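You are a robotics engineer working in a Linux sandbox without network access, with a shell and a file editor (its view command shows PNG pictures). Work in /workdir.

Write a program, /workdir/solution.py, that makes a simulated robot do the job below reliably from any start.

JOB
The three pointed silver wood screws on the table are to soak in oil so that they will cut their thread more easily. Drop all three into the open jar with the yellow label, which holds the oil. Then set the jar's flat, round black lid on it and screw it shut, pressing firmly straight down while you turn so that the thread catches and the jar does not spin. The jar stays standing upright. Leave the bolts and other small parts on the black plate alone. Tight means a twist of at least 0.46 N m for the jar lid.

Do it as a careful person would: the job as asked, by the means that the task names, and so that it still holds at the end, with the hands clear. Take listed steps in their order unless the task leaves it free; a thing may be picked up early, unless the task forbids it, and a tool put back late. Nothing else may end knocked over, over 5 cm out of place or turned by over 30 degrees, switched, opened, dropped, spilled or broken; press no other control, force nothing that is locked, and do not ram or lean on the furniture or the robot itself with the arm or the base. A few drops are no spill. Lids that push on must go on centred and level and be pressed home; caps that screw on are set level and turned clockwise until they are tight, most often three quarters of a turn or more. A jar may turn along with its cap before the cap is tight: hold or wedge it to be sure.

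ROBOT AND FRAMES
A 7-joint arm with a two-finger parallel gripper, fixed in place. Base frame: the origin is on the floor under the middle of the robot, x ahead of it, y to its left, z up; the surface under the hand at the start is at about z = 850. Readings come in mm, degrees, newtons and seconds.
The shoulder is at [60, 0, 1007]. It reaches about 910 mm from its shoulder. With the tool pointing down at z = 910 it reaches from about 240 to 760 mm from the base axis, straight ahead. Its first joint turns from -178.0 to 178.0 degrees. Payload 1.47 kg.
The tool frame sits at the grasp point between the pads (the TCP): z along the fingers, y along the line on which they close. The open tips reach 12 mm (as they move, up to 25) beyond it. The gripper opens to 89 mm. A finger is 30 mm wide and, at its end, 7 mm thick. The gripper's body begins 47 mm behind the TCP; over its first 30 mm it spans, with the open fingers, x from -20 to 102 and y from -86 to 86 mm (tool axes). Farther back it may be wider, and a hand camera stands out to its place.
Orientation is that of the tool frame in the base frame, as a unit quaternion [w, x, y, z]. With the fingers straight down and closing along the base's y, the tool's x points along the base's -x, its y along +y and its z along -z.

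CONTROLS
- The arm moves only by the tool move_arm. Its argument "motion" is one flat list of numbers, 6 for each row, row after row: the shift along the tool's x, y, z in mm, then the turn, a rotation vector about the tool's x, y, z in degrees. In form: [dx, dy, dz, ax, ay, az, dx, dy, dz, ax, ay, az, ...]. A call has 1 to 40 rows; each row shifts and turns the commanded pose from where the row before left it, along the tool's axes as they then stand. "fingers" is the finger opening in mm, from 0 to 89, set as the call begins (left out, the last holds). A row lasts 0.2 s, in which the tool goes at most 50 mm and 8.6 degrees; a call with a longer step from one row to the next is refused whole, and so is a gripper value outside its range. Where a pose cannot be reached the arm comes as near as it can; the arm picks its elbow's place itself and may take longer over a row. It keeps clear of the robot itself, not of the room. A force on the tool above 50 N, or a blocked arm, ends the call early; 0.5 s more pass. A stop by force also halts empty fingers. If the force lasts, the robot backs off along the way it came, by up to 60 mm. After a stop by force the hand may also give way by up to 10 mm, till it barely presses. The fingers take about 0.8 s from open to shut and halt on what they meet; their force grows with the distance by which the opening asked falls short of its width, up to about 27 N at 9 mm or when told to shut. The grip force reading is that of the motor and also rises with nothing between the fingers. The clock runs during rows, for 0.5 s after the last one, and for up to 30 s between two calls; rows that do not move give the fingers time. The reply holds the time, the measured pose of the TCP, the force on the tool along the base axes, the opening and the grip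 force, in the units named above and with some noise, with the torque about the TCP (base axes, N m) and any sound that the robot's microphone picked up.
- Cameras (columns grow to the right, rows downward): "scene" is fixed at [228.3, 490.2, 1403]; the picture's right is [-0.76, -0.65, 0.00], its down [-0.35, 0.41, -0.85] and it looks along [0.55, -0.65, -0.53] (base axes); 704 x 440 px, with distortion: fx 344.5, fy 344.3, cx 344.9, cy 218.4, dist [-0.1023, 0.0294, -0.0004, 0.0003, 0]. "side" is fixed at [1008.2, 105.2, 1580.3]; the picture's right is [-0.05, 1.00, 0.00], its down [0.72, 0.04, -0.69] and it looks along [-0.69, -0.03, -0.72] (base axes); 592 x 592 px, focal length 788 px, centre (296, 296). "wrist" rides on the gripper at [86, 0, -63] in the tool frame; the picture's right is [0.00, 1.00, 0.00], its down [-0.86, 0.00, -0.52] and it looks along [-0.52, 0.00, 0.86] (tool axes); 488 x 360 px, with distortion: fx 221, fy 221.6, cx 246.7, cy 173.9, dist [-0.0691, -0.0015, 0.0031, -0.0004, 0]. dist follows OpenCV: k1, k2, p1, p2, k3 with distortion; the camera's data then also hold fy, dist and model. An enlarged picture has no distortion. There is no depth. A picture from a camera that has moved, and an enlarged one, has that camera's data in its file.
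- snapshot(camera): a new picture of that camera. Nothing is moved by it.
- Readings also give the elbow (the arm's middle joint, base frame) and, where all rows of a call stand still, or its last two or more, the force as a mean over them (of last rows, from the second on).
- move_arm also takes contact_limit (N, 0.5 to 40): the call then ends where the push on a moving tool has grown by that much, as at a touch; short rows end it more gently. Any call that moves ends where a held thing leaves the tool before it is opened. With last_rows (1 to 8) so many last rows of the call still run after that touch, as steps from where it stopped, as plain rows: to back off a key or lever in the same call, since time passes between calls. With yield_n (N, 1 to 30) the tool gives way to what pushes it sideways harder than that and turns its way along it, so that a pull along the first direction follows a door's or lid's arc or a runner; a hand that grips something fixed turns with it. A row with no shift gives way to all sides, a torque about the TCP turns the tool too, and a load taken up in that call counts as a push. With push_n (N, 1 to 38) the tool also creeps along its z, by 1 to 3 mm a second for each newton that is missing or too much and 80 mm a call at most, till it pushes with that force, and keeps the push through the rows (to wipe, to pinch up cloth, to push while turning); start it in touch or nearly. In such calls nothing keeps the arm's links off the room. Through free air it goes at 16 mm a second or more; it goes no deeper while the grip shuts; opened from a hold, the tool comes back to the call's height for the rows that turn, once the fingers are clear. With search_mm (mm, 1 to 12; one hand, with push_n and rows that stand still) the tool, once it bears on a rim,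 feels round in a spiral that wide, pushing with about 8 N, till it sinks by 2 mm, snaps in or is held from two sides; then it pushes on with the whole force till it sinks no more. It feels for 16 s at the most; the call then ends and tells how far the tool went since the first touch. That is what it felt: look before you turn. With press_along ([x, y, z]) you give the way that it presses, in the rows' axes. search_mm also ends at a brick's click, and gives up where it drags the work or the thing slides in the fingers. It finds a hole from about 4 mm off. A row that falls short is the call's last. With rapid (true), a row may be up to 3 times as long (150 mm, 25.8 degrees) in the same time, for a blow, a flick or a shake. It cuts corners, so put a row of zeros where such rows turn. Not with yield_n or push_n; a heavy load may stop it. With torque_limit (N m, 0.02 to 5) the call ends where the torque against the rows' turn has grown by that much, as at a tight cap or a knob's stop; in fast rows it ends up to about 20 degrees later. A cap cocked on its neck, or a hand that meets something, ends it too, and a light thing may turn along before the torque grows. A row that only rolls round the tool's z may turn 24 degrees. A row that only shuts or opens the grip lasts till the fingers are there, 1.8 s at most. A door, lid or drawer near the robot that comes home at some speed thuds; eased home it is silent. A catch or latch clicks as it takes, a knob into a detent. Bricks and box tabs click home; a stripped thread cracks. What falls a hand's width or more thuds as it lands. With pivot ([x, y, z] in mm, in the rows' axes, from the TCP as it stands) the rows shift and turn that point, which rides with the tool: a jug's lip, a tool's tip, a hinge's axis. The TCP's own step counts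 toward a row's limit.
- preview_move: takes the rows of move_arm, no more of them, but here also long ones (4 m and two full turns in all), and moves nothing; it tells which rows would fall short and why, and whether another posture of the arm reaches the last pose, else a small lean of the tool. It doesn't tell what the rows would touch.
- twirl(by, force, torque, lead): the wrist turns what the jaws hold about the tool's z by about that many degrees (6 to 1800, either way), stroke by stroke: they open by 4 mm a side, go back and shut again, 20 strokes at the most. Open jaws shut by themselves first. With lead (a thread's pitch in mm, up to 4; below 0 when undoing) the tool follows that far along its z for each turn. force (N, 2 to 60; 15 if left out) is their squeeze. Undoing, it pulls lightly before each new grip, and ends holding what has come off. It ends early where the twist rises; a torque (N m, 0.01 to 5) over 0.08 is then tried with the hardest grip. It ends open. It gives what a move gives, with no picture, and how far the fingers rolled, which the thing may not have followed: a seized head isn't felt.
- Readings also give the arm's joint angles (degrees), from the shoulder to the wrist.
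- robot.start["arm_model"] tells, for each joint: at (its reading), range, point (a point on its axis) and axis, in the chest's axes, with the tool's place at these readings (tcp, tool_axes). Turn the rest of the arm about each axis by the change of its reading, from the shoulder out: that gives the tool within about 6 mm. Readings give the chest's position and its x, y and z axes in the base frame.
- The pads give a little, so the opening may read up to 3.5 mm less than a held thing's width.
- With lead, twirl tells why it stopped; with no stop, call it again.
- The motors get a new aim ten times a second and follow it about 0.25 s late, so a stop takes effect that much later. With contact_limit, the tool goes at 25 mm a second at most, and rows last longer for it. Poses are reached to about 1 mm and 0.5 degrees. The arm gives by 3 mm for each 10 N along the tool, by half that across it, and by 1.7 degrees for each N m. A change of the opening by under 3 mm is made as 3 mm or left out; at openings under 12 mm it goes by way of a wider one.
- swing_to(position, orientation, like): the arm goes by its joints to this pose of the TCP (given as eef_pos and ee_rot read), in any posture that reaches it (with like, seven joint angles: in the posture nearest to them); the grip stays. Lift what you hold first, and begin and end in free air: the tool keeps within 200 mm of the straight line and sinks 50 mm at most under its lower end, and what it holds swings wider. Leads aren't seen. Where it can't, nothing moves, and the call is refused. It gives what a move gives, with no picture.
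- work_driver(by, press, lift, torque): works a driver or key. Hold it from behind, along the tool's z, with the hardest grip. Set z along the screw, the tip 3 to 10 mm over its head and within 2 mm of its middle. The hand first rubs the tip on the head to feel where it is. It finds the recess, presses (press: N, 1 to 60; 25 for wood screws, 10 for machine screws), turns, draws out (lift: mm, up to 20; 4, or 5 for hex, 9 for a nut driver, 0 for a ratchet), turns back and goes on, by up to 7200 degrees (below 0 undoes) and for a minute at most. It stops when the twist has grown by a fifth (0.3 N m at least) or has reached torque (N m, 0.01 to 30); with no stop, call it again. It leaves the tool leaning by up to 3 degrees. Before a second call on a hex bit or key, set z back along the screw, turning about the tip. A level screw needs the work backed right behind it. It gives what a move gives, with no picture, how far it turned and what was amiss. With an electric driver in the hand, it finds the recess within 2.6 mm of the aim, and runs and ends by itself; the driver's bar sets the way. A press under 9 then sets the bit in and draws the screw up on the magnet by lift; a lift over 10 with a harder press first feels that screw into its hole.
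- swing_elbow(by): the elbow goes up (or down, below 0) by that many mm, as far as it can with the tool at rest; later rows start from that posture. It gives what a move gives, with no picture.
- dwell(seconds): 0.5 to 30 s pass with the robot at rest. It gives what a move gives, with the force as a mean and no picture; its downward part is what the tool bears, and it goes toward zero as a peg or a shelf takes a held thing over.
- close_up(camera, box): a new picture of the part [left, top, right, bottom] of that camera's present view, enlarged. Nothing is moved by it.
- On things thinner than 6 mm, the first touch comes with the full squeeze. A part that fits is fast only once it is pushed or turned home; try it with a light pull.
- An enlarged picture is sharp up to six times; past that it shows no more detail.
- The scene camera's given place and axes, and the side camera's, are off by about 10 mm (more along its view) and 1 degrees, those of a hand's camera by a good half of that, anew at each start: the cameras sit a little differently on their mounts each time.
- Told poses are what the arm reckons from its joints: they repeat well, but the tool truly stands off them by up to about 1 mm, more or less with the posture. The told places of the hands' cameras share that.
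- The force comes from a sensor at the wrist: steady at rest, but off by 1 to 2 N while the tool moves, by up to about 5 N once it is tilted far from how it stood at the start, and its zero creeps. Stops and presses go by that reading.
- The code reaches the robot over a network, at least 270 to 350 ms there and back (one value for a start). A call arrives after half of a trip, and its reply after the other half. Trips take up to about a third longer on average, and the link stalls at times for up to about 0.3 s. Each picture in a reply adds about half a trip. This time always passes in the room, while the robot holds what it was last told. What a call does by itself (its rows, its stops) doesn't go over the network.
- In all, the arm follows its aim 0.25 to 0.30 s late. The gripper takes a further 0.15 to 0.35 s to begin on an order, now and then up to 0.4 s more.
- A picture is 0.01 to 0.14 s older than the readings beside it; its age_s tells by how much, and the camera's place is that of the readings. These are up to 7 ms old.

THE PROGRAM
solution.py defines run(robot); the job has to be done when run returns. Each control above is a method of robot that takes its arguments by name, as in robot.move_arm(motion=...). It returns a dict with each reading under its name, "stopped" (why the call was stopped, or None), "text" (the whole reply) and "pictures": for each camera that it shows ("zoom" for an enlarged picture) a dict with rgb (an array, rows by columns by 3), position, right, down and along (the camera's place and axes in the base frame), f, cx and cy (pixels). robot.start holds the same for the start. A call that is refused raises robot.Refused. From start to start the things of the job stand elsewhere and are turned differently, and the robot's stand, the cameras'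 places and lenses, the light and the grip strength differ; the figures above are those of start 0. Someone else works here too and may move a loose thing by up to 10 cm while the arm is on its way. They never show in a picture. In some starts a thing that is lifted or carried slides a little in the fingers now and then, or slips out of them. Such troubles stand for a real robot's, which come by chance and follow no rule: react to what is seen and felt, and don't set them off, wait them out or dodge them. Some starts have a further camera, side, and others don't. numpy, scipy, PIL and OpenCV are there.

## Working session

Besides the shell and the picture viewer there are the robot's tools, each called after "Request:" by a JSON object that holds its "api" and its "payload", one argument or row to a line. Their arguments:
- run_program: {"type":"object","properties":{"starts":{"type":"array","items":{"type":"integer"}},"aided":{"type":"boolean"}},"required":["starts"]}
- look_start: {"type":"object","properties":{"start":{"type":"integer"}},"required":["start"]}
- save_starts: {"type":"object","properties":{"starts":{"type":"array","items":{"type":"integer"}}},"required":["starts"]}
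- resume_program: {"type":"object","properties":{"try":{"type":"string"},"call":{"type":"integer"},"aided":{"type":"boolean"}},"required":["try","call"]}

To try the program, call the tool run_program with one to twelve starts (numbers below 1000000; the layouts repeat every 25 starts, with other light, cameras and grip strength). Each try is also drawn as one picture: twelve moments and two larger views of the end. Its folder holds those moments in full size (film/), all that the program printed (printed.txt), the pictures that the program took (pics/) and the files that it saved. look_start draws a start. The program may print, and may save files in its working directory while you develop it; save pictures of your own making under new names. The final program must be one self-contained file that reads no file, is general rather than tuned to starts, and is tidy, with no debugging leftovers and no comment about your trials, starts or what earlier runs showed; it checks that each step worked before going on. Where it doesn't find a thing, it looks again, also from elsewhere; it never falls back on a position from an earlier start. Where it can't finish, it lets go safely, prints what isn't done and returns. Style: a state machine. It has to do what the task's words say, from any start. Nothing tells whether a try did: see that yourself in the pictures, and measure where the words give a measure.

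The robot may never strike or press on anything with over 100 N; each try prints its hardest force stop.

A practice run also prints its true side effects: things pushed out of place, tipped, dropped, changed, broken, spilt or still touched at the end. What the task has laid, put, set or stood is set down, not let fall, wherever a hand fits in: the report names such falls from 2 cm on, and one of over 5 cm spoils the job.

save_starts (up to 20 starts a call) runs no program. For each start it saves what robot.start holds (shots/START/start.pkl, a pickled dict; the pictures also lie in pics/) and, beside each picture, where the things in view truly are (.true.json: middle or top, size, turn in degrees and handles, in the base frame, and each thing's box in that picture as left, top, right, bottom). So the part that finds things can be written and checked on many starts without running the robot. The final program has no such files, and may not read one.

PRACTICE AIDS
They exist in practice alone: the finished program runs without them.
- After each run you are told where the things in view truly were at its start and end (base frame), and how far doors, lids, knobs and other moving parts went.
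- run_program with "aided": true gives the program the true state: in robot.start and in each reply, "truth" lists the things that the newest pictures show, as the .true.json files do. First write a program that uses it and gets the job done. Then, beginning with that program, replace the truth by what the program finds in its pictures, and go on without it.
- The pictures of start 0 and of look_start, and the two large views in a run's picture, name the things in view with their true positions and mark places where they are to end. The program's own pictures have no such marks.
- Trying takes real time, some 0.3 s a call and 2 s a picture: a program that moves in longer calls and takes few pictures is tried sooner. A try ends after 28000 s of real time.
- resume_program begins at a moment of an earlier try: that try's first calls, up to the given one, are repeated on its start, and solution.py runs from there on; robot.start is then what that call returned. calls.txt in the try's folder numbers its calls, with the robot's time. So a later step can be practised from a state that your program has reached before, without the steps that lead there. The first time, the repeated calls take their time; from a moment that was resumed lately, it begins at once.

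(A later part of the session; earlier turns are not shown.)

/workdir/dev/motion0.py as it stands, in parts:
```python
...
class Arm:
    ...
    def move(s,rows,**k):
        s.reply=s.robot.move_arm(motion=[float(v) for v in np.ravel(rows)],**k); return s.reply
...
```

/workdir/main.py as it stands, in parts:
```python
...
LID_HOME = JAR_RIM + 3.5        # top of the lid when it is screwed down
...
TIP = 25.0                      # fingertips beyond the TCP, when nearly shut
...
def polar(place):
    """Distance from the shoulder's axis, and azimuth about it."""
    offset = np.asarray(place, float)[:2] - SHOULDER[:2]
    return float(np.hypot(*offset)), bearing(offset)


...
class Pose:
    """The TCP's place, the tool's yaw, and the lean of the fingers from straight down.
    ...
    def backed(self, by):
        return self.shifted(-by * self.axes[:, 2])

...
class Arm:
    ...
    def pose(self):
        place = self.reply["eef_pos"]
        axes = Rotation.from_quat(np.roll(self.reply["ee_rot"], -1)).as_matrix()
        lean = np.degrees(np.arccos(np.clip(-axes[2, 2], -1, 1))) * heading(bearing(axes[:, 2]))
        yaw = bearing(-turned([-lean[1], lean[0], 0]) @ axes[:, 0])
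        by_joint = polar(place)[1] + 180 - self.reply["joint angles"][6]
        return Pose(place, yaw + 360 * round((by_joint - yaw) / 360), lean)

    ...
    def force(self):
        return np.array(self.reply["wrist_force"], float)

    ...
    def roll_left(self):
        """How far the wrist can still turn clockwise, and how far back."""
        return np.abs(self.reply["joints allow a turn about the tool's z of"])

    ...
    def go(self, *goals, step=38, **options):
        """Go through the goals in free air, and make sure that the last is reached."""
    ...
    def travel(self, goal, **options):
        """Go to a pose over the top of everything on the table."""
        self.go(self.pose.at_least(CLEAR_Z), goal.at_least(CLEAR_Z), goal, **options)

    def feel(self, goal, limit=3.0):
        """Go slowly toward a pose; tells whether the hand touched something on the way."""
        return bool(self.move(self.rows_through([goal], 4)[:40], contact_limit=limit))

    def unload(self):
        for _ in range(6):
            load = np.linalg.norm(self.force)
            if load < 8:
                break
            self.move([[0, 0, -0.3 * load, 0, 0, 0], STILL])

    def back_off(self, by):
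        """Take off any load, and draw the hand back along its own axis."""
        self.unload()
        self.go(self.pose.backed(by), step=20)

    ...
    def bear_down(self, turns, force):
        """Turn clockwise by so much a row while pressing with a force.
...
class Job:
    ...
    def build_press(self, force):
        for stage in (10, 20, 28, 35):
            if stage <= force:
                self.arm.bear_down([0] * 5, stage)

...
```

```bash
cd /workdir && ls; ls dev; cat dev/log.py dev/mk.py dev/x2head.py; ls -d */041* 2>/dev/null | head; d=$(ls -d */041_start4 041_start4 2>/dev/null | head -1); sed -n 128,160p $d/log.txt | cut -c1-260
```

```text
data
dev
main.py
pics
runs
shots
solution.py
start0
collect.py
lib0.py
log.py
main_v2.py
main_v3.py
mk.py
motion0.py
pics.py
scene_a.png
scene_b.png
scene_c.png
sheet.py
show.py
t.png
t1.py
t2.py
t3.py
t4.py
vis.py
wrist_a.png
x1.py
x2.py
x2head.py


# ======== DEV LOGGING ========
import pickle as _pk, traceback as _tb
class _Log:
    def __init__(s,r):
        s._r=r; s.start=r.start
        if 'wrist' not in s.start.get('pictures',{}): s.start=dict(r.start,pictures=r.snapshot(camera='wrist')['pictures']); _W0=0
        s.Refused=r.Refused; s.n=0; s.D=[]; s.T={}; s.state=''; s.f=open('log.txt','w'); s.job=None
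        s.note(r.start)
    def note(s,o):
        L=[t for t in o.get('truth',[]) if t['name'] in('wood screw','ink jar','jar lid')]
        return L
    def __getattr__(s,name):
        def call(**k):
            import sys
            fr=sys._getframe(1); st=[]
            while fr is not None and fr.f_code.co_name!='run': st.append(fr.f_code.co_name); fr=fr.f_back
            s.n+=1; o=getattr(s._r,name)(**k); w='/'.join(st[::-1])
            if name=='close_up':
                L=s.note(o); s.D.append(dict(n=s.n,where=w,pic=o['pictures']['zoom'],truth=L,error=s.job.eye.error.copy(),pose=(s.job.arm.pose.place,s.job.arm.pose.axes),w=s.job.arm.width))
                print(s.n,w,k['box'],' ; '.join('%s %s y%d t%d'%(t['name'].split()[1],[int(v) for v in t['centre']],t['yaw'],t['tilt']) for t in L),file=s.f)
            elif 'eef_pos' in o:
                z=Rotation.from_quat(np.roll(o['ee_rot'],-1)).as_matrix()
                ex=' | '.join(l[:200] for l in o['text'].split('\n') if not l.startswith(('time','eef_pos','ee_rot','wrist_force','ft_torque','gripper_','chest','elbow','joint','mean force')))
                print(s.n,w,{a:(b if a!='motion' else len(b)//6) for a,b in k.items()},'t=%.0f'%o['time'],o['eef_pos'],'yaw%.0f'%bearing(-z[:,0]),'lean',np.degrees(z[:2,2]).round(1).tolist(),'F',o['wrist_force'],'T',o['ft_torque'],'w',o['gripper_width'],'J',[int(v) for v in o['joint angles']],ex,file=s.f)
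            s.f.flush()
            return o
        return call
def run(robot):
    r=_Log(robot); job=Job(r); r.job=job
    try:
        if 'SETUP' in globals(): SETUP(job)
        else: job.run()
    except Exception: print(_tb.format_exc())
    _pk.dump(r.D,open('data.pkl','wb'))
import sys
s=open('/workdir/main.py').read()
if 'dev' in sys.argv: s+=open('/workdir/dev/log.py').read()
for a in sys.argv[1:]:
    if a.endswith('.py'): s+='\n'+open(a).read()
open('/workdir/solution.py','w').write(s)
def PREP(job):
    arm=job.arm; r=job.robot
    def rel():
        o=r.snapshot(camera='wrist'); d={t['name']:t for t in o['truth']}
        if 'jar lid' not in d or 'ink jar' not in d: return None
        return (d['jar lid']['yaw']-d['ink jar']['yaw']+180)%360-180,d['ink jar']['yaw'],d['ink jar']['centre'][:2]
    job.eye.error=np.array([3.54,3.16,-2.69,-0.41,-0.53,-0.17])
    job.jar=np.array([605.,186.]); job.lid_top=LID_HOME
    def bd(turns,force,show=True,**k):
        s=arm.bear_down(turns,force,**k)
        if show: print(turns,k or '','F',arm.force.tolist(),'T',arm.twist,'yaw %.0f'%arm.pose.yaw,rel(),s or '')
    def press(F):
        job.touch_lid(); job.build_press(F)
        for _ in range(12):
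            if arm.force[2]>F-2: break
            bd([1,1],F,False)
    return arm,bd,press,rel
runs/041_start1
runs/041_start2
runs/041_start3
runs/041_start4
runs/041_start5
runs/041_start6
128 run_down/back_off/go/move {'motion': 1} t=240 [664.5, 106.2, 1009.0] yaw105 lean [-1.2, -0.4] F [0.0, -0.2, -0.3] T [0.03, 0.01, 0.0] w 0.0 J [17, 30, -11, 68, 5, 82, 81] 
129 tighten/touch_lid/sight_lid/travel/go/move {'motion': 15, 'fingers': 89.0} t=244 [662.8, 105.4, 1048.4] yaw-170 lean [-0.0, 0.2] F [-0.1, -0.2, -0.2] T [0.03, 0.0, 0.0] w 88.8 J [8, 29, 1, 63, 0, 86, 0] 
130 tighten/touch_lid/sight_lid/zoom [147, 86, 345, 232] screw [649, 107, 857] y-104 t90 ; jar [662, 105, 895] y83 t0 ; screw [668, 105, 857] y-125 t90 ; screw [660, 117, 857] y74 t150 ; lid [662, 105, 936] y57 t0
131 tighten/touch_lid/go/move {'motion': 23, 'fingers': 0} t=250 [660.1, 103.7, 1014.2] yaw-15 lean [0.0, 0.0] F [0.2, -0.3, -0.3] T [0.06, 0.01, -0.01] w 0.0 J [-7, 29, 25, 71, -12, 81, -148] 
132 tighten/touch_lid/go/move {'motion': 3} t=252 [659.9, 105.0, 987.6] yaw-15 lean [0.1, 0.1] F [-0.2, -0.2, -0.2] T [0.03, 0.0, 0.0] w 0.0 J [-8, 29, 25, 76, -12, 76, -148] 
133 tighten/touch_lid/feel/move {'motion': 7, 'contact_limit': 3.0} t=254 [661.1, 105.4, 968.3] yaw-15 lean [0.1, 0.1] F [-0.1, -0.4, 0.4] T [0.04, 0.03, -0.01] w 0.0 J [-8, 30, 25, 78, -12, 73, -147] stopped in row 7: the force on the tool changed by as much 
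134 tighten/build_press/bear_down/move {'motion': 5, 'push_n': 10} t=256 [661.4, 105.6, 968.0] yaw-15 lean [0.1, -0.1] F [-3.3, -1.1, 10.7] T [0.0, 0.15, 0.0] w 0.0 J [-8, 30, 25, 78, -12, 74, -147] 
135 tighten/build_press/bear_down/move {'motion': 5, 'push_n': 20} t=258 [661.4, 105.6, 967.8] yaw-15 lean [0.3, -0.2] F [-5.7, -1.6, 19.4] T [0.0, 0.27, 0.02] w 0.0 J [-8, 30, 25, 79, -12, 73, -147] 
136 tighten/build_press/bear_down/move {'motion': 5, 'push_n': 28} t=260 [661.8, 105.2, 967.5] yaw-15 lean [0.6, 0.0] F [-6.9, -1.9, 27.8] T [0.03, 0.41, 0.02] w 0.0 J [-8, 29, 25, 79, -12, 73, -147] 
137 tighten/build_press/bear_down/move {'motion': 5, 'push_n': 35} t=261 [662.0, 105.2, 967.4] yaw-15 lean [0.5, 0.2] F [-7.2, -2.7, 35.2] T [0.0, 0.4, 0.02] w 0.0 J [-8, 30, 25, 79, -12, 73, -147] 
138 tighten/bear_down/move {'motion': 4} t=263 [662.1, 105.3, 967.4] yaw-17 lean [0.6, 0.1] F [-5.6, -2.3, 35.7] T [0.06, 0.37, 0.21] w 0.0 J [-8, 30, 24, 79, -12, 73, -146] 
139 tighten/bear_down/move {'motion': 4} t=265 [662.3, 105.5, 967.4] yaw-19 lean [0.5, -0.1] F [-4.7, -1.5, 38.1] T [0.03, 0.3, 0.26] w 0.0 J [-7, 30, 24, 78, -12, 73, -144] 
140 tighten/bear_down/move {'motion': 4} t=266 [662.2, 105.5, 967.5] yaw-21 lean [0.3, 0.4] F [-3.3, -1.2, 38.8] T [0.07, 0.16, 0.29] w 0.0 J [-7, 30, 24, 78, -12, 73, -142] 
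141 tighten/bear_down/move {'motion': 4} t=268 [662.1, 105.6, 967.4] yaw-23 lean [0.3, -0.1] F [-2.4, -1.1, 40.7] T [0.09, 0.24, 0.3] w 0.0 J [-7, 30, 23, 78, -12, 73, -140] 
142 tighten/bear_down/move {'motion': 4} t=270 [662.4, 105.6, 967.4] yaw-24 lean [0.0, 0.1] F [-3.0, -1.1, 42.4] T [0.01, 0.1, 0.32] w 0.0 J [-7, 30, 23, 78, -12, 73, -138] 
143 tighten/bear_down/move {'motion': 4} t=271 [662.2, 105.7, 967.4] yaw-26 lean [0.2, -0.2] F [-2.0, -0.9, 44.3] T [0.06, 0.19, 0.33] w 0.0 J [-6, 30, 23, 78, -12, 73, -136] 
144 tighten/bear_down/move {'motion': 4} t=273 [662.3, 105.6, 967.4] yaw-28 lean [0.1, 0.1] F [-2.4, -1.1, 45.5] T [0.04, 0.18, 0.35] w 0.0 J [-6, 30, 22, 78, -11, 73, -134] 
145 tighten/bear_down/move {'motion': 4} t=275 [662.4, 105.6, 967.4] yaw-30 lean [0.3, 0.3] F [-2.9, -0.7, 45.5] T [0.06, 0.1, 0.34] w 0.0 J [-6, 30, 22, 78, -11, 73, -133] 
146 tighten/bear_down/move {'motion': 4} t=276 [662.3, 105.6, 967.4] yaw-33 lean [0.1, -0.1] F [-1.3, -0.1, 46.0] T [0.08, 0.08, 0.34] w 0.0 J [-6, 30, 22, 78, -11, 73, -130] 
147 tighten/bear_down/move {'motion': 4} t=278 [662.1, 105.4, 967.4] yaw-35 lean [0.3, 0.2] F [-1.1, -1.1, 47.1] T [0.12, 0.12, 0.35] w 0.0 J [-6, 29, 21, 78, -11, 73, -129] 
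148 tighten/bear_down/move {'motion': 7} t=280 [662.2, 105.4, 967.4] yaw-44 lean [-0.0, -0.1] F [-0.9, -0.8, 46.5] T [0.06, 0.08, 0.34] w 0.0 J [-4, 30, 20, 78, -10, 73, -120] 
149 tighten/bear_down/move {'motion': 4} t=282 [662.7, 105.6, 967.9] yaw-46 lean [-0.2, -0.2] F [-2.0, -0.5, 2.6] T [0.03, 0.06, 0.0] w 0.0 J [-4, 29, 19, 77, -10, 74, -118] stops so far: 1 | stopped in row 4: the arm was blocked; the commanded pose is now the
150 recover/get_clear/go/move {'motion': 4} t=284 [662.5, 106.3, 1027.2] yaw-46 lean [-0.1, -0.2] F [-0.2, -0.1, -0.7] T [0.02, 0.0, -0.01] w 0.0 J [-3, 30, 20, 68, -10, 83, -119] stops so far: 1
151 run_down/touch_lid/sight_lid/travel/go/move {'motion': 20, 'fingers': 89.0} t=290 [663.6, 105.8, 1048.3] yaw-170 lean [-0.0, 0.2] F [0.1, -0.4, -0.5] T [0.06, 0.03, -0.01] w 88.8 J [8, 29, 1, 63, 0, 87, 0] stops so far: 1
152 run_down/touch_lid/sight_lid/zoom [148, 87, 345, 233] screw [652, 110, 857] y-111 t90 ; jar [664, 106, 895] y76 t0 ; screw [670, 105, 857] y-131 t90 ; screw [663, 118, 857] y68 t150 ; lid [664, 106, 936] y44 t0
153 run_down/touch_lid/go/move {'motion': 23, 'fingers': 0} t=296 [663.6, 105.7, 1013.6] yaw-15 lean [0.1, -0.2] F [-0.1, -0.7, -0.4] T [0.11, 0.01, 0.0] w 0.0 J [-7, 30, 25, 70, -12, 81, -148] stops so far: 1
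154 run_down/touch_lid/go/move {'motion': 2} t=297 [662.6, 105.2, 988.8] yaw-15 lean [0.2, -0.1] F [0.6, -0.5, -0.5] T [0.07, 0.1, -0.01] w 0.0 J [-7, 30, 25, 75, -12, 77, -147] stops so far: 1
155 run_down/touch_lid/feel/move {'motion': 7, 'contact_limit': 3.0} t=300 [662.7, 106.0, 968.1] yaw-15 lean [-0.2, 0.3] F [-0.4, -0.2, 0.1] T [0.03, 0.02, 0.0] w 0.0 J [-8, 30, 25, 77, -12, 74, -147] stops so far: 1 | stopped in row 7: the force on the tool c
156 run_down/build_press/bear_down/move {'motion': 5, 'push_n': 10} t=302 [663.0, 106.2, 967.8] yaw-15 lean [0.1, 0.1] F [-2.2, -1.0, 9.8] T [0.06, 0.13, 0.0] w 0.0 J [-8, 30, 25, 78, -12, 74, -147] stops so far: 1
157 run_down/build_press/bear_down/move {'motion': 5, 'push_n': 20} t=303 [663.4, 106.5, 967.7] yaw-15 lean [0.4, 0.1] F [-5.7, -2.1, 19.9] T [0.01, 0.25, 0.01] w 0.0 J [-8, 30, 25, 78, -12, 73, -147] stops so far: 1
158 run_down/bear_down/move {'motion': 3, 'push_n': 22.0} t=305 [664.9, 107.6, 967.6] yaw-40 lean [0.9, 0.2] F [0.0, 0.0, 20.6] T [0.15, 0.09, 0.15] w 0.0 J [-5, 29, 21, 78, -10, 72, -124] stops so far: 1
159 run_down/back_off/unload/move {'motion': 2} t=306 [664.7, 107.3, 967.7] yaw-40 lean [0.7, 0.3] F [3.1, 0.8, 13.0] T [0.09, -0.03, 0.03] w 0.0 J [-5, 29, 21, 78, -10, 72, -123] stops so far: 1
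160 run_down/back_off/unload/move {'motion': 2} t=307 [664.1, 106.9, 968.1] yaw-40 lean [0.4, 0.2] F [3.1, 0.7, 8.4] T [0.1, -0.08, 0.0] w 0.0 J [-5, 29, 21, 78, -10, 73, -123] stops so far: 1
```

```bash
cd /workdir && for s in 1 2 5 6; do echo "== $s"; grep -E "tighten" runs/041_start$s/log.txt | grep -E "zoom|bear_down|tighten/move" | head -42 | sed -E 's/screw \[[^]]*\] y-?[0-9]+ t[0-9]+ ;?//g; s/tighten\///; s/\{.motion.: ([0-9]+)[^}]*\}/\1/; s/t=[0-9]+ //; s/ w 0.0 J.*\]//' | cut -c1-170 | awk 'NR%2==1 || /zoom|stopped/'; grep zoom runs/041_start$s/log.txt | tail -4 | sed -E 's/screw \[[^]]*\] y-?[0-9]+ t[0-9]+ ;?//g' | cut -c1-150; done
```

```text
== 1
140 touch_lid/sight_lid/zoom [146, 89, 345, 236]  jar [596, 197, 895] y-109 t0 ;   lid [596, 197, 936] y37 t0
145 build_press/bear_down/move 5 [595.8, 197.5, 967.2] yaw16 lean [0.3, 0.0] F [-4.1, -3.6, 20.5] T [-0.1, 0.2, 0.01] 
147 build_press/bear_down/move 5 [596.3, 198.0, 967.1] yaw16 lean [0.3, 0.2] F [-6.2, -6.0, 36.1] T [-0.14, 0.37, 0.02] 
149 bear_down/move 4 [596.4, 198.0, 967.1] yaw12 lean [0.3, 0.0] F [-2.2, -3.5, 38.8] T [-0.08, 0.27, 0.23] 
151 bear_down/move 4 [596.6, 198.2, 967.0] yaw8 lean [0.2, 0.2] F [-2.0, -3.9, 42.8] T [-0.02, 0.2, 0.21] 
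153 bear_down/move 4 [596.9, 198.3, 967.0] yaw4 lean [-0.0, 0.1] F [-1.5, -2.7, 45.6] T [-0.02, 0.09, 0.31] 
155 bear_down/move 7 [596.8, 197.9, 967.0] yaw-7 lean [0.2, -0.0] F [-0.2, -1.7, 46.1] T [0.02, 0.15, 0.27] 
157 bear_down/move 4 [596.9, 198.0, 966.9] yaw-11 lean [0.1, -0.0] F [-0.8, -2.5, 48.2] T [0.02, 0.1, 0.32] 
159 bear_down/move 7 [596.9, 197.6, 966.8] yaw-29 lean [0.1, 0.2] F [-0.4, -1.4, 46.8] T [0.09, 0.06, 0.28] 
161 bear_down/move 7 [597.0, 197.7, 966.8] yaw-40 lean [0.0, 0.0] F [0.9, 0.6, 47.6] T [0.06, -0.02, 0.27] 
163 bear_down/move 7 [597.0, 197.7, 966.9] yaw-58 lean [0.1, -0.1] F [-1.3, -0.6, 47.6] T [0.07, 0.07, 0.3] 
165 move 7 [596.9, 197.6, 966.9] yaw-72 lean [0.2, -0.1] F [-2.2, -0.7, 47.3] T [0.09, 0.04, 0.35] 
167 move 7 [597.3, 197.4, 966.9] yaw-86 lean [0.0, -0.2] F [-0.7, 0.7, 48.1] T [0.08, 0.01, 0.36] 
169 move 7 [597.9, 197.3, 966.8] yaw-100 lean [0.1, -0.1] F [0.2, 0.4, 46.9] T [0.04, 0.0, 0.35] 
171 move 7 [598.9, 196.9, 967.1] yaw-114 lean [0.2, -0.1] F [1.3, -0.4, 46.5] T [0.01, -0.03, 0.34] 
173 move 7 [599.2, 196.3, 966.9] yaw-128 lean [0.3, -0.1] F [4.1, 1.0, 46.5] T [-0.04, -0.05, 0.34] 
195 touch_lid/sight_lid/zoom [146, 89, 346, 236]  jar [591, 195, 895] y-163 t0 ;   lid [591, 195, 936] y-23 t0
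199 build_press/bear_down/move 5 [591.6, 195.5, 967.4] yaw15 lean [0.1, 0.2] F [-1.9, -1.2, 9.0] T [-0.03, 0.05, 0.0] 
201 build_press/bear_down/move 5 [591.8, 196.0, 967.3] yaw15 lean [0.5, 0.1] F [-5.6, -4.4, 28.1] T [-0.14, 0.28, 0.04] 
203 bear_down/move 4 [592.1, 196.4, 967.2] yaw14 lean [0.5, 0.1] F [-2.8, -2.8, 35.7] T [-0.1, 0.23, 0.22] 
205 bear_down/move 4 [592.5, 196.7, 967.0] yaw10 lean [0.2, -0.1] F [-2.9, -2.3, 40.0] T [-0.08, 0.19, 0.25] 
207 bear_down/move 4 [592.7, 196.5, 967.0] yaw6 lean [0.3, -0.1] F [-2.3, -2.8, 44.4] T [-0.07, 0.25, 0.29] 
237 run_down/touch_lid/sight_lid/zoom [145, 90, 344, 237]  jar [585, 192, 895] y-178 t0 ;   lid [585, 192, 936] y-38 t0
250 tighten/touch_lid/sight_lid/zoom [145, 89, 345, 237]  jar [585, 194, 895] y139 t0 ;   lid [585, 194, 936] y-80 t0
291 run_down/touch_lid/sight_lid/zoom [144, 89, 344, 236]  jar [579, 191, 895] y126 t0 ;   lid [579, 191, 936] y-93 t0
303 tighten/touch_lid/sight_lid/zoom [147, 89, 345, 235]  jar [578, 191, 895] y105 t0 ;   lid [578, 191, 936] y-114 t0
== 2
142 touch_lid/sight_lid/zoom [149, 85, 346, 230]  jar [613, 11, 895] y-17 t0 ;   lid [613, 11, 936] y38 t0
147 build_press/bear_down/move 5 [612.6, 11.5, 967.5] yaw-24 lean [0.6, -0.0] F [-5.3, -0.4, 20.2] T [0.03, 0.24, 0.0] 
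149 build_press/bear_down/move 5 [613.4, 11.6, 967.2] yaw-24 lean [0.3, -0.1] F [-7.6, 0.2, 35.6] T [0.0, 0.38, -0.01] 
151 bear_down/move 4 [613.6, 11.6, 967.2] yaw-28 lean [0.3, 0.3] F [-3.7, -0.2, 36.5] T [-0.02, 0.21, 0.24] 
153 bear_down/move 4 [613.9, 12.2, 967.4] yaw-31 lean [0.3, -0.1] F [-2.2, -1.0, 40.3] T [0.1, 0.26, 0.28] 
155 bear_down/move 4 [614.1, 12.2, 967.3] yaw-35 lean [0.3, 0.0] F [-1.1, 0.1, 43.4] T [-0.07, 0.2, 0.25] 
157 bear_down/move 4 [614.5, 12.4, 967.3] yaw-39 lean [-0.1, -0.2] F [-3.4, -0.2, 46.4] T [-0.06, 0.2, 0.31] 
159 bear_down/move 4 [614.4, 12.2, 967.3] yaw-43 lean [0.3, 0.1] F [-0.3, -0.1, 46.2] T [-0.06, 0.07, 0.32] 
161 bear_down/move 7 [614.8, 12.4, 967.3] yaw-54 lean [0.4, 0.2] F [-0.8, 0.2, 47.7] T [-0.06, 0.09, 0.32] 
163 bear_down/move 4 [615.1, 12.5, 967.3] yaw-65 lean [-0.1, 0.1] F [0.1, 1.0, 47.1] T [-0.08, 0.02, 0.33] 
165 bear_down/move 7 [615.5, 12.7, 967.4] yaw-83 lean [0.1, 0.1] F [2.0, 0.3, 47.2] T [-0.04, 0.07, 0.33] 
167 bear_down/move 7 [615.9, 12.7, 967.4] yaw-101 lean [0.1, 0.1] F [2.1, 0.1, 47.2] T [-0.11, 0.08, 0.34] 
169 move 7 [616.0, 12.8, 967.2] yaw-115 lean [0.5, -0.1] F [1.5, 0.4, 48.5] T [-0.13, 0.04, 0.4] 
171 move 7 [617.1, 12.5, 968.1] yaw-129 lean [-0.4, 0.2] F [-1.3, 0.0, 3.2] T [-0.05, 0.12, 0.0] stopped in row 7: the torque grew by the amount asked; the commanded pose
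111 seat_lid/locate_jar/sight_jar/zoom [55, 0, 441, 285]  jar [613, 18, 895] y-14 t0 ;   lid [548, 16, 1009] y-69 t0
112 seat_lid/zoom [133, 161, 361, 329]  jar [613, 18, 895] y-14 t0 ;   lid [548, 16, 1009] y-69 t0
120 run_down/touch_lid/sight_lid/zoom [148, 83, 345, 229]  jar [612, 11, 895] y-14 t0 ;   lid [612, 11, 939] y-73 t0
142 tighten/touch_lid/sight_lid/zoom [149, 85, 346, 230]  jar [613, 11, 895] y-17 t0 ;   lid [613, 11, 936] y38 t0
== 5
126 touch_lid/sight_lid/zoom [141, 80, 351, 234]  jar [698, 106, 895] y151 t0 ;   lid [698, 106, 936] y58 t0
131 build_press/bear_down/move 5 [698.2, 108.4, 967.9] yaw-6 lean [0.5, 0.1] F [-5.9, -2.3, 20.7] T [0.04, 0.2, 0.03] 
133 build_press/bear_down/move 5 [698.4, 108.5, 967.6] yaw-6 lean [0.6, 0.1] F [-5.6, -2.2, 35.8] T [0.05, 0.36, 0.03] 
135 bear_down/move 4 [698.8, 108.6, 967.5] yaw-9 lean [0.4, 0.1] F [-4.2, -1.6, 38.0] T [0.0, 0.18, 0.25] 
137 bear_down/move 4 [698.9, 108.4, 967.5] yaw-13 lean [0.2, -0.1] F [-1.5, -0.7, 39.9] T [0.07, 0.0, 0.25] 
139 bear_down/move 4 [698.8, 108.2, 967.8] yaw-17 lean [0.2, -0.3] F [-0.7, -1.8, 43.6] T [0.08, 0.14, 0.27] 
141 bear_down/move 4 [698.9, 108.0, 967.7] yaw-21 lean [0.2, 0.3] F [-1.1, -0.8, 45.5] T [0.06, 0.08, 0.3] 
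143 bear_down/move 4 [699.9, 108.3, 968.3] yaw-25 lean [0.2, 0.3] F [-1.9, -0.9, 3.3] T [0.04, 0.0, -0.01] stops so far: 1 | stopped in row 4: the arm was blocked; the co
159 touch_lid/sight_lid/zoom [142, 77, 353, 233]  jar [699, 108, 895] y131 t0 ;   lid [699, 108, 936] y33 t0
163 build_press/bear_down/move 5 [699.6, 109.0, 968.2] yaw-6 lean [0.0, 0.5] F [-3.1, -1.1, 9.9] T [0.04, 0.09, 0.0] stops so far: 1
165 build_press/bear_down/move 5 [699.8, 109.0, 968.0] yaw-6 lean [0.7, 0.2] F [-6.2, -2.4, 28.5] T [0.04, 0.37, 0.02] stops so far: 1
167 bear_down/move 4 [700.1, 109.2, 967.5] yaw-7 lean [0.5, 0.2] F [-3.0, -1.7, 35.8] T [0.09, 0.21, 0.2] stops so far: 1
169 bear_down/move 4 [700.3, 109.2, 967.5] yaw-11 lean [0.2, -0.1] F [-2.0, -2.1, 38.4] T [0.04, 0.08, 0.26] stops so far: 1
171 bear_down/move 4 [700.5, 109.1, 967.5] yaw-15 lean [0.1, -0.0] F [-2.4, -1.3, 42.4] T [0.08, 0.12, 0.27] stops so far: 1
173 bear_down/move 4 [700.6, 108.9, 967.4] yaw-19 lean [0.0, 0.1] F [-2.1, -1.6, 45.3] T [0.03, 0.04, 0.29] stops so far: 1
175 bear_down/move 4 [700.7, 108.3, 968.4] yaw-23 lean [0.0, 0.2] F [-2.0, 0.0, 2.4] T [0.04, 0.0, 0.0] stops so far: 2 | stopped in row 4: the arm was blocked; the comma
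191 touch_lid/sight_lid/zoom [141, 74, 353, 231]  jar [700, 108, 895] y107 t0 ;   lid [700, 108, 936] y10 t0
195 build_press/bear_down/move 5 [700.9, 109.3, 968.1] yaw-5 lean [0.2, 0.1] F [-2.5, -1.5, 10.0] T [0.07, 0.11, 0.0] stops so far: 2
197 build_press/bear_down/move 5 [701.2, 109.3, 967.8] yaw-5 lean [0.6, -0.0] F [-5.8, -2.6, 28.2] T [0.07, 0.29, 0.02] stops so far: 2
199 bear_down/move 4 [701.7, 109.4, 967.7] yaw-7 lean [0.4, 0.2] F [-5.1, -1.8, 36.7] T [0.03, 0.28, 0.2] stops so far: 2
201 bear_down/move 4 [701.7, 109.1, 967.7] yaw-11 lean [0.5, 0.1] F [-1.7, -1.5, 38.6] T [0.05, 0.18, 0.24] stops so far: 2
203 bear_down/move 4 [701.9, 109.1, 967.6] yaw-15 lean [0.1, 0.2] F [-3.6, -1.6, 42.2] T [0.0, 0.1, 0.27] stops so far: 2
205 bear_down/move 4 [701.8, 109.1, 967.5] yaw-19 lean [0.2, -0.0] F [-1.3, -1.0, 45.2] T [0.03, 0.14, 0.28] stops so far: 2
178 run_down/touch_lid/sight_lid/zoom [140, 78, 352, 234]  jar [700, 108, 895] y128 t0 ;   lid [700, 108, 936] y30 t0
191 tighten/touch_lid/sight_lid/zoom [141, 74, 353, 231]  jar [700, 108, 895] y107 t0 ;   lid [700, 108, 936] y10 t0
211 run_down/touch_lid/sight_lid/zoom [141, 74, 354, 231]  jar [701, 109, 895] y104 t0 ;   lid [701, 109, 936] y6 t0
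224 tighten/touch_lid/sight_lid/zoom [141, 74, 353, 231]  jar [701, 109, 895] y81 t0 ;   lid [701, 109, 936] y-16 t0
== 6
129 touch_lid/sight_lid/zoom [137, 51, 355, 212]  jar [723, 42, 895] y80 t0 ;   lid [723, 42, 936] y54 t0
134 build_press/bear_down/move 5 [721.7, 41.7, 967.5] yaw-22 lean [0.4, 0.2] F [-6.5, -0.4, 19.5] T [-0.06, 0.15, 0.02] 
136 build_press/bear_down/move 5 [721.8, 41.8, 967.3] yaw-22 lean [0.7, -0.0] F [-4.6, -0.3, 34.6] T [0.01, 0.35, 0.03] 
138 bear_down/move 4 [721.9, 41.9, 967.3] yaw-25 lean [0.4, -0.1] F [-3.2, -0.7, 37.1] T [0.02, 0.27, 0.23] 
140 bear_down/move 4 [722.0, 41.8, 967.3] yaw-29 lean [0.2, -0.1] F [-2.6, -0.4, 40.1] T [-0.02, 0.17, 0.26] 
142 bear_down/move 4 [722.1, 41.7, 967.2] yaw-33 lean [0.3, 0.0] F [-2.1, 0.0, 43.3] T [-0.06, 0.04, 0.28] 
143 bear_down/move 4 [723.1, 41.8, 967.8] yaw-35 lean [-0.0, -0.1] F [-1.4, 0.1, 2.5] T [-0.01, 0.06, 0.0] stops so far: 1 | stopped in row 4: the arm was blocked; the co
159 touch_lid/sight_lid/zoom [136, 48, 356, 210]  jar [724, 43, 895] y56 t0 ;   lid [724, 43, 936] y25 t0
164 build_press/bear_down/move 5 [724.8, 42.4, 967.6] yaw-22 lean [0.6, 0.1] F [-4.3, -0.8, 19.7] T [0.04, 0.15, 0.02] stops so far: 1
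166 build_press/bear_down/move 5 [725.1, 42.4, 967.4] yaw-22 lean [0.6, 0.1] F [-7.1, -1.3, 34.5] T [0.09, 0.34, 0.04] stops so far: 1
168 bear_down/move 4 [725.3, 42.2, 967.4] yaw-25 lean [0.3, -0.1] F [-3.8, -0.5, 37.5] T [0.06, 0.25, 0.22] stops so far: 1
170 bear_down/move 4 [725.4, 41.9, 967.3] yaw-29 lean [0.3, 0.1] F [-2.5, 0.0, 40.0] T [0.0, 0.17, 0.24] stops so far: 1
172 bear_down/move 4 [725.2, 41.8, 967.2] yaw-33 lean [0.2, -0.1] F [-1.3, -1.1, 43.2] T [0.02, 0.1, 0.27] stops so far: 1
173 bear_down/move 4 [726.0, 42.1, 967.8] yaw-35 lean [0.1, -0.0] F [-1.6, 0.0, 2.8] T [-0.03, 0.03, 0.0] stops so far: 2 | stopped in row 4: the arm was blocked; the com
190 touch_lid/sight_lid/zoom [136, 44, 356, 206]  jar [725, 44, 895] y31 t0 ;   lid [725, 44, 936] y1 t0
195 build_press/bear_down/move 5 [723.9, 44.3, 967.6] yaw-21 lean [0.6, 0.3] F [-3.8, -0.2, 19.1] T [-0.02, 0.12, 0.0] stops so far: 2
197 build_press/bear_down/move 5 [724.3, 44.4, 967.2] yaw-21 lean [0.7, -0.0] F [-6.8, -1.0, 35.6] T [0.08, 0.36, 0.01] stops so far: 2
199 bear_down/move 4 [724.7, 44.2, 967.2] yaw-25 lean [0.4, 0.1] F [-4.1, -0.6, 38.1] T [0.02, 0.21, 0.24] stops so far: 2
201 bear_down/move 4 [724.9, 44.0, 967.2] yaw-28 lean [0.3, 0.2] F [-3.3, -0.5, 41.2] T [-0.01, 0.11, 0.27] stops so far: 2
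203 bear_down/move 4 [725.1, 44.0, 967.9] yaw-33 lean [0.1, -0.1] F [-1.9, 0.2, 2.9] T [-0.05, 0.01, 0.0] stops so far: 3 | stopped in row 4: the arm was blocked; the com
220 touch_lid/sight_lid/zoom [136, 45, 356, 208]  jar [725, 44, 895] y8 t0 ;   lid [725, 44, 936] y-23 t0
224 build_press/bear_down/move 5 [724.5, 43.9, 967.9] yaw-21 lean [0.2, -0.0] F [-3.2, -0.2, 9.8] T [-0.07, 0.07, 0.01] stops so far: 3
226 build_press/bear_down/move 5 [724.7, 44.0, 967.6] yaw-21 lean [0.6, 0.1] F [-7.3, -0.9, 27.8] T [-0.01, 0.28, 0.02] stops so far: 3
228 bear_down/move 4 [725.1, 43.6, 967.3] yaw-23 lean [0.4, 0.0] F [-3.5, -0.5, 35.9] T [-0.01, 0.17, 0.27] stops so far: 3
177 run_down/touch_lid/sight_lid/zoom [136, 46, 357, 209]  jar [726, 43, 895] y53 t0 ;   lid [726, 43, 936] y23 t0
190 tighten/touch_lid/sight_lid/zoom [136, 44, 356, 206]  jar [725, 44, 895] y31 t0 ;   lid [725, 44, 936] y1 t0
206 run_down/touch_lid/sight_lid/zoom [135, 43, 356, 206]  jar [726, 44, 895] y29 t0 ;   lid [726, 44, 936] y-2 t0
220 tighten/touch_lid/sight_lid/zoom [136, 45, 356, 208]  jar [725, 44, 895] y8 t0 ;   lid [725, 44, 936] y-23 t0
```

View /workdir/start0/pics/000_side.png

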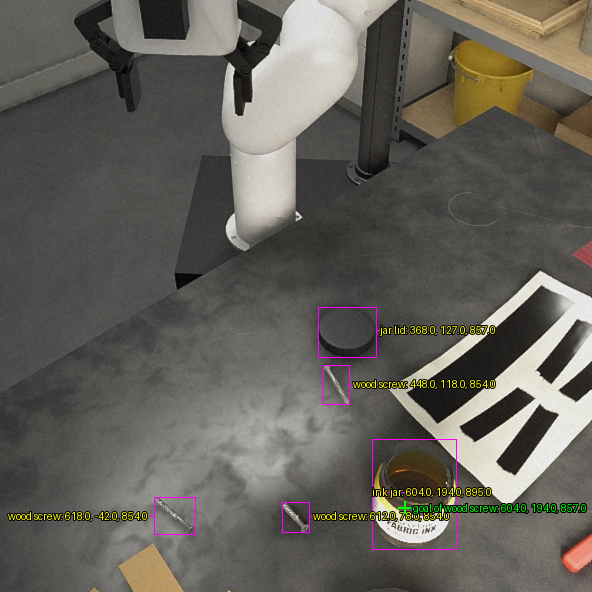

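```bash
cd /workdir && cat > dev/x2head.py <<'E'
def PREP(job,jar,err=None):
    arm=job.arm; r=job.robot
    def rel():
        o=r.snapshot(camera='wrist'); d={t['name']:t for t in o['truth']}
        if 'jar lid' not in d or 'ink jar' not in d: return None
        return round((d['jar lid']['yaw']-d['ink jar']['yaw']+180)%360-180,1),d['ink jar']['yaw'],d['ink jar']['centre'][:2]
    def touch(w,back=25):
        arm.travel(Pose([*jar,1050],polar(jar)[1]+180),fingers=w)
        c=np.array(rel()[2],float)
        t=Pose([*c,LID_HOME+TIP-0.6],polar(c)[1]+180+arm.roll_left[1]-back)
        arm.go(t.backed(45)); arm.go(t.backed(20),step=13); arm.feel(t.backed(-9))
        print('touch',w,arm.pose.place.round(1),rel())
    def show(tag):
        print(tag,'F',arm.force.tolist(),'T',arm.twist,'w',arm.width,'yaw %.1f'%arm.pose.yaw,rel())
    return arm,rel,touch,show
E
cat > dev/x2.py <<'E'
def SETUP(job):
    arm,rel,touch,show=PREP(job,np.array([596.,197.]))
    for w in (0,16,26,36):
        try:
            touch(w)
            job.build_press(35); arm.bear_down([0]*5,35); arm.bear_down([0]*5,35)
            for rows in ([2]*6,[2]*6,[2]*6,[8]*3,[8]*3):
                arm.bear_down(rows,35); show(str(rows[0]))
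        except Setback as s: print(s)
        arm.back_off(60)
E
python3 dev/mk.py dev dev/x2head.py dev/x2.py; sed -n 136,140p runs/041_start1/log.txt | cut -c1-120; grep -n "misfit" runs/041_start*/printed.txt
```

```text
136 run_down/back_off/unload/move {'motion': 2} t=253 [596.4, 197.1, 968.0] yaw100 lean [-0.6, -0.4] F [2.6, 1.1, 5.1] T
137 run_down/back_off/go/move {'motion': 3} t=255 [595.2, 196.4, 1003.0] yaw100 lean [-1.2, -0.6] F [-0.1, -0.2, -0.6] T
138 run_down/back_off/go/move {'motion': 1} t=256 [597.3, 196.8, 1008.2] yaw100 lean [-1.0, -0.2] F [0.1, -0.4, -0.3] T 
139 tighten/touch_lid/sight_lid/travel/go/move {'motion': 17, 'fingers': 89.0} t=260 [596.4, 198.4, 1048.4] yaw-160 lean
140 tighten/touch_lid/sight_lid/zoom [146, 89, 345, 236] screw [594, 197, 860] y-111 t85 ; jar [596, 197, 895] y-109 t0 
runs/041_start1/printed.txt:1:misfit 0.18959248100355724 [ 1.2  -4.23  0.17 -0.18  0.05 -0.03]
runs/041_start2/printed.txt:1:misfit 0.2511967996112611 [ 0.66  2.27 -1.31 -0.26 -0.25 -0.5 ]
runs/041_start3/printed.txt:1:misfit 0.276108144195991 [ 1.74 -1.19  1.99 -0.53  0.11  0.21]
runs/041_start4/printed.txt:1:misfit 0.1413705670668115 [ 2.   -0.44 -1.27 -0.27 -0.14 -0.23]
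runs/041_start5/printed.txt:1:misfit 0.12176287982614159 [-1.48 -1.83  7.58  0.32  0.34 -0.28]
runs/041_start6/printed.txt:1:misfit 0.3751847585621555 [-0.    3.49  5.49 -0.12 -0.14  0.46]
```

Request:
{"api": "resume_program", "payload": {
  "try": "041_start1",
  "call": 139,
  "aided": true
}}

```text
start 1: the program ran to its end; ended at 346 s after 54 calls; force stops 0; side effects: none; picture: runs/042_start1/film.png
truly, at the start (base frame, mm): wood screw middle [379.0, 233.0, 854.0], turned -140.0 degrees; ink jar middle [597.0, 197.0, 895.0], turned -100.0 degrees; wood screw middle [619.0, -14.0, 854.0], turned -93.0 degrees; wood screw middle [482.0, 66.0, 854.0], turned -122.0 degrees; jar lid middle [438.0, 198.0, 857.0], turned -45.0 degrees
truly, at the end (base frame, mm): wood screw middle [589.0, 195.0, 860.0], turned 160.0 degrees; ink jar middle [589.0, 193.0, 895.0], turned 161.0 degrees; wood screw middle [594.0, 202.0, 860.0], turned 163.0 degrees; wood screw middle [603.0, 180.0, 857.0], turned 48.0 degrees; jar lid middle [589.0, 193.0, 936.0], turned -58.0 degrees; short tape strip middle [549.0, 365.0, 855.0], its own corners [[503.0, 398.0, 851.0], [576.0, 318.0, 866.0], [594.0, 334.0, 863.0], [521.0, 414.0, 852.0]], 100% lying open; short tape strip middle [578.0, 395.0, 852.0], its own corners [[527.0, 417.0, 852.0], [616.0, 354.0, 860.0], [630.0, 373.0, 857.0], [541.0, 437.0, 852.0]], 100% lying open; long tape strip middle [462.0, 371.0, 857.0], its own corners [[344.0, 447.0, 860.0], [547.0, 262.0, 883.0], [580.0, 295.0, 874.0], [377.0, 482.0, 864.0]], 100% lying open; cardboard spacer middle [798.0, 107.0, 852.0], turned -37.0 degrees; release paper middle [495.0, 403.0, 859.0], its own corners [[324.0, 446.0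, 863.0], [548.0, 243.0, 893.0], [666.0, 361.0, 862.0], [443.0, 565.0, 887.0]], 100% lying open; cloth tape roll middle [827.0, 240.0, 874.0], turned -45.0 degrees; cardboard spacer middle [758.0, 20.0, 852.0], turned -51.0 degrees; cardboard spacer middle [839.0, 69.0, 852.0], turned -20.0 degrees; ink spatula middle [661.0, 491.0, 857.0], turned 127.0 degrees; short tape strip middle [451.0, 457.0, 854.0], its own corners [[400.0, 481.0, 861.0], [486.0, 414.0, 852.0], [501.0, 433.0, 851.0], [415.0, 500.0, 865.0]], 100% lying open; cardboard spacer middle [801.0, -16.0, 852.0], turned -33.0 degrees
touch 0 [596.6 197.2 967.7] (146.0, -109.0, [596.0, 197.0])
2 F [-1.6, -3.0, 35.5] T 0.25 w 0.0 yaw 363.7 (144.0, -110.0, [597.0, 198.0])
2 F [-0.5, -1.7, 35.9] T 0.27 w 0.0 yaw 351.7 (144.0, -111.0, [597.0, 198.0])
2 F [-0.6, -1.5, 34.0] T 0.27 w 0.0 yaw 339.6 (144.0, -111.0, [597.0, 198.0])
8 F [-0.9, -1.6, 34.6] T 0.28 w 0.0 yaw 315.8 (142.0, -114.0, [597.0, 199.0])
8 F [-0.3, 0.6, 33.6] T 0.28 w 0.0 yaw 291.6 (142.0, -116.0, [597.0, 199.0])
touch 16 [592.5 196.2 968.6] (142.0, -116.0, [593.0, 196.0])
2 F [-0.8, -1.4, 34.8] T 0.31 w 13.9 yaw 364.0 (142.0, -128.0, [594.0, 197.0])
2 F [-1.7, -1.8, 36.3] T 0.31 w 13.9 yaw 352.1 (142.0, -139.0, [594.0, 197.0])
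2 F [-1.0, -0.1, 35.8] T 0.31 w 13.9 yaw 340.4 (142.0, -151.0, [594.0, 197.0])
8 F [-0.9, -1.1, 35.2] T 0.25 w 13.9 yaw 316.1 (142.0, -175.0, [594.0, 198.0])
8 F [-1.2, -0.2, 34.5] T 0.35 w 13.6 yaw 292.3 (142.0, 161.0, [594.0, 197.0])
Traceback (most recent call last):
  File "solution.py", line 979, in run
    if 'SETUP' in globals(): SETUP(job)
                             ~~~~~^^^^^
  File "solution.py", line 1009, in SETUP
    arm.back_off(60)
    ~~~~~~~~~~~~^^^^
  File "solution.py", line 462, in back_off
    self.go(self.pose.backed(by), step=20)
    ~~~~~~~^^^^^^^^^^^^^^^^^^^^^^^^^^^^^^^
  File "solution.py", line 434, in go
    raise Setback(stopped)
<run_path>.Setback: stopped in row 3: the held thing left the tool; the commanded pose is now the measured one
```

```bash
cd /workdir
cat > dev/x2.py <<'E'
def SETUP(job):
    arm,rel,touch,show=PREP(job,np.array([596.,197.]))
    def R(t): return [[0,0,0,0,0,a] for a in t]
    def series(tag,rows,n):
        out=[]
        for _ in range(n):
            s=arm.move(R(rows)); r=rel(); out.append((r[0],arm.twist,round(arm.force[2]),int(r[1])))
            if s: print(s); break
        print(tag,'mean %.1f'%np.mean([o[0] for o in out[n//3:]]),out,'w',arm.width,r[2])
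    def start():
        touch(16); job.build_press(35); arm.bear_down([0]*5,35); arm.bear_down([0]*5,35)
    def leave():
        arm.unload()
        for _ in range(3): arm.move([[0,0,-10,0,0,0]]*2)
    start()
    series('slow',[1.7]*4,9)
    arm.bear_down([0]*5,35)
    series('stopgo 8',[8,0,0,0,8,0,0,0,7.3],9)
    leave(); start()
    series('stopgo 24',[23.7],11)
    leave(); start()
    series('unwind 24',[-2,0,0,23.7],12)
    leave(); start()
    series('rev 24',[-6,23.7],12)
    leave()
E
python3 dev/mk.py dev dev/x2head.py dev/x2.py
```

```text
(no output)
```

Request:
{"api": "resume_program", "payload": {
  "try": "041_start1",
  "call": 139,
  "aided": true
}}

```text
start 1: the program ran to its end; ended at 508 s after 182 calls; force stops 0; side effects: none; picture: runs/043_start1/film.png
truly, at the start (base frame, mm): wood screw middle [379.0, 233.0, 854.0], turned -140.0 degrees; ink jar middle [597.0, 197.0, 895.0], turned -100.0 degrees; wood screw middle [619.0, -14.0, 854.0], turned -93.0 degrees; wood screw middle [482.0, 66.0, 854.0], turned -122.0 degrees; jar lid middle [438.0, 198.0, 857.0], turned -45.0 degrees
truly, at the end (base frame, mm): ink jar middle [593.0, 197.0, 895.0], turned -20.0 degrees; jar lid middle [593.0, 197.0, 936.0], turned 121.0 degrees; short tape strip middle [549.0, 365.0, 855.0], its own corners [[503.0, 398.0, 851.0], [576.0, 318.0, 866.0], [594.0, 334.0, 863.0], [521.0, 414.0, 852.0]], 100% lying open; short tape strip middle [578.0, 395.0, 852.0], its own corners [[527.0, 417.0, 852.0], [616.0, 354.0, 860.0], [630.0, 373.0, 857.0], [541.0, 437.0, 852.0]], 100% lying open; long tape strip middle [462.0, 371.0, 857.0], its own corners [[344.0, 447.0, 860.0], [547.0, 262.0, 883.0], [580.0, 295.0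, 874.0], [377.0, 482.0, 864.0]], 100% lying open; cloth tape roll middle [827.0, 240.0, 874.0], turned -45.0 degrees; cardboard spacer middle [798.0, 107.0, 852.0], turned -37.0 degrees; release paper middle [495.0, 403.0, 859.0], its own corners [[324.0, 446.0, 863.0], [548.0, 243.0, 893.0], [666.0, 361.0, 862.0], [443.0, 565.0, 887.0]], 100% lying open; cardboard spacer middle [758.0, 20.0, 852.0], turned -51.0 degrees; cardboard spacer middle [839.0, 69.0, 852.0], turned -20.0 degrees; ink spatula middle [661.0, 491.0, 857.0], turned 127.0 degrees; short tape strip middle [451.0, 457.0, 854.0], its own corners [[400.0, 481.0, 861.0], [486.0, 414.0, 852.0], [501.0, 433.0, 851.0], [415.0, 500.0, 865.0]], 100% lying open; short tape strip middle [481.0, 487.0, 856.0], its own corners [[435.0, 517.0, 868.0], [509.0, 439.0, 851.0], [526.0, 455.0, 851.0], [453.0, 533.0, 871.0]], 100% lying open; battery charger middle [995.0, 290.0, 879.0], turned -59.0 degrees
touch 16 [595.3 198.1 968.6] (146.0, -109.0, [596.0, 197.0])
slow mean 142.2 [(142.0, 0.26, 35, -112), (143.0, 0.3, 35, -119), (142.0, 0.32, 34, -125), (142.0, 0.32, 35, -132), (143.0, 0.29, 34, -139), (142.0, 0.3, 34, -145), (142.0, 0.3, 34, -152), (142.0, 0.3, 35, -159), (142.0, 0.28, 34, -165)] w 13.6 [597.0, 199.0]
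stopgo 8 mean 141.8 [(141.0, 0.31, 34, 172), (142.0, 0.29, 33, 149), (142.0, 0.34, 33, 126), (142.0, 0.3, 33, 103), (141.0, 0.33, 33, 80), (142.0, 0.28, 32, 56), (142.0, 0.27, 32, 33), (142.0, 0.28, 32, 10), (142.0, 0.26, 30, -13)] w 13.3 [599.0, 199.0]
touch 16 [594.5 197.7 968.6] (142.0, -14.0, [595.0, 197.0])
stopgo 24 mean 140.4 [(141.0, 0.31, 34, -36), (141.0, 0.28, 33, -60), (140.0, 0.19, 31, -81), (141.0, 0.15, 28, -104), (141.0, 0.27, 31, -127), (141.0, 0.26, 30, -150), (140.0, 0.28, 31, -172), (140.0, 0.28, 30, 165), (140.0, 0.29, 28, 141), (140.0, 0.21, 29, 118), (140.0, 0.21, 27, 94)] w 15.6 [599.0, 201.0]
touch 16 [596.  198.5 968.6] (140.0, 93.0, [596.0, 198.0])
unwind 24 mean 140.1 [(140.0, 0.2, 32, 72), (140.0, 0.2, 32, 50), (140.0, 0.24, 31, 29), (141.0, 0.25, 31, 6), (140.0, 0.19, 31, -15), (141.0, 0.29, 30, -37), (140.0, 0.16, 32, -58), (140.0, 0.2, 31, -80), (140.0, 0.31, 31, -102), (140.0, 0.27, 30, -123), (140.0, 0.18, 29, -145), (140.0, 0.27, 28, -167)] w 16.0 [600.0, 199.0]
touch 16 [594.4 197.4 968.5] (141.0, -168.0, [595.0, 197.0])
rev 24 mean 140.2 [(140.0, 0.24, 32, 175), (140.0, 0.23, 32, 158), (140.0, 0.28, 32, 140), (141.0, 0.17, 31, 122), (141.0, 0.27, 31, 104), (140.0, 0.18, 30, 87), (140.0, 0.19, 30, 69), (141.0, 0.21, 30, 51), (140.0, 0.31, 31, 34), (140.0, 0.25, 30, 16), (140.0, 0.19, 30, -1), (140.0, 0.2, 30, -19)] w 15.3 [598.0, 199.0]
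```

```bash
cd /workdir
cat > dev/x2.py <<'E'
def SETUP(job):
    arm,rel,touch,show=PREP(job,np.array([723.,42.]))
    def leave():
        arm.unload()
        for _ in range(3): arm.move([[0,0,-10,0,0,0]]*2)
    def ramp(turn):
        d=0; out=[]
        for _ in range(30):
            axes=arm.pose.axes
            shift = axes.T @ [*(0.12 * arm.force[:2]), 0]
            tilt = axes.T @ (0.7 * np.degrees(np.cross(axes[:, 2], [0, 0, -1])))
            dz=4 if arm.force[2]<33 else 1.5
            shift[2]+=dz; d+=dz
            rows=np.zeros((3,6)); rows[0]+=[*shift,*tilt]; rows[:,5]+=turn
            s=arm.move(rows); out.append((d,round(arm.force[2],1),arm.width))
            if s or arm.force[2]>47.3: break
        print(out,s,arm.reply['joint angles'],arm.reply['elbow'])
    touch(14); ramp(0); leave()
    touch(14); ramp(2); leave()
    print(job.robot.start.get('arm_model'))
E
python3 dev/mk.py dev dev/x2head.py dev/x2.py; sed -n 127,129p runs/041_start6/log.txt | cut -c1-120
```

```text
127 run_down/back_off/go/move {'motion': 1} t=257 [717.5, 38.5, 1008.8] yaw89 lean [-0.9, 0.4] F [0.1, 0.2, -0.3] T [-0.
128 tighten/touch_lid/sight_lid/travel/go/move {'motion': 16, 'fingers': 89.0} t=261 [702.1, 40.1, 1047.9] yaw-177 lean 
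129 tighten/touch_lid/sight_lid/zoom [137, 51, 355, 212] screw [728, 39, 857] y-112 t90 ; jar [723, 42, 895] y80 t0 ; sc
```

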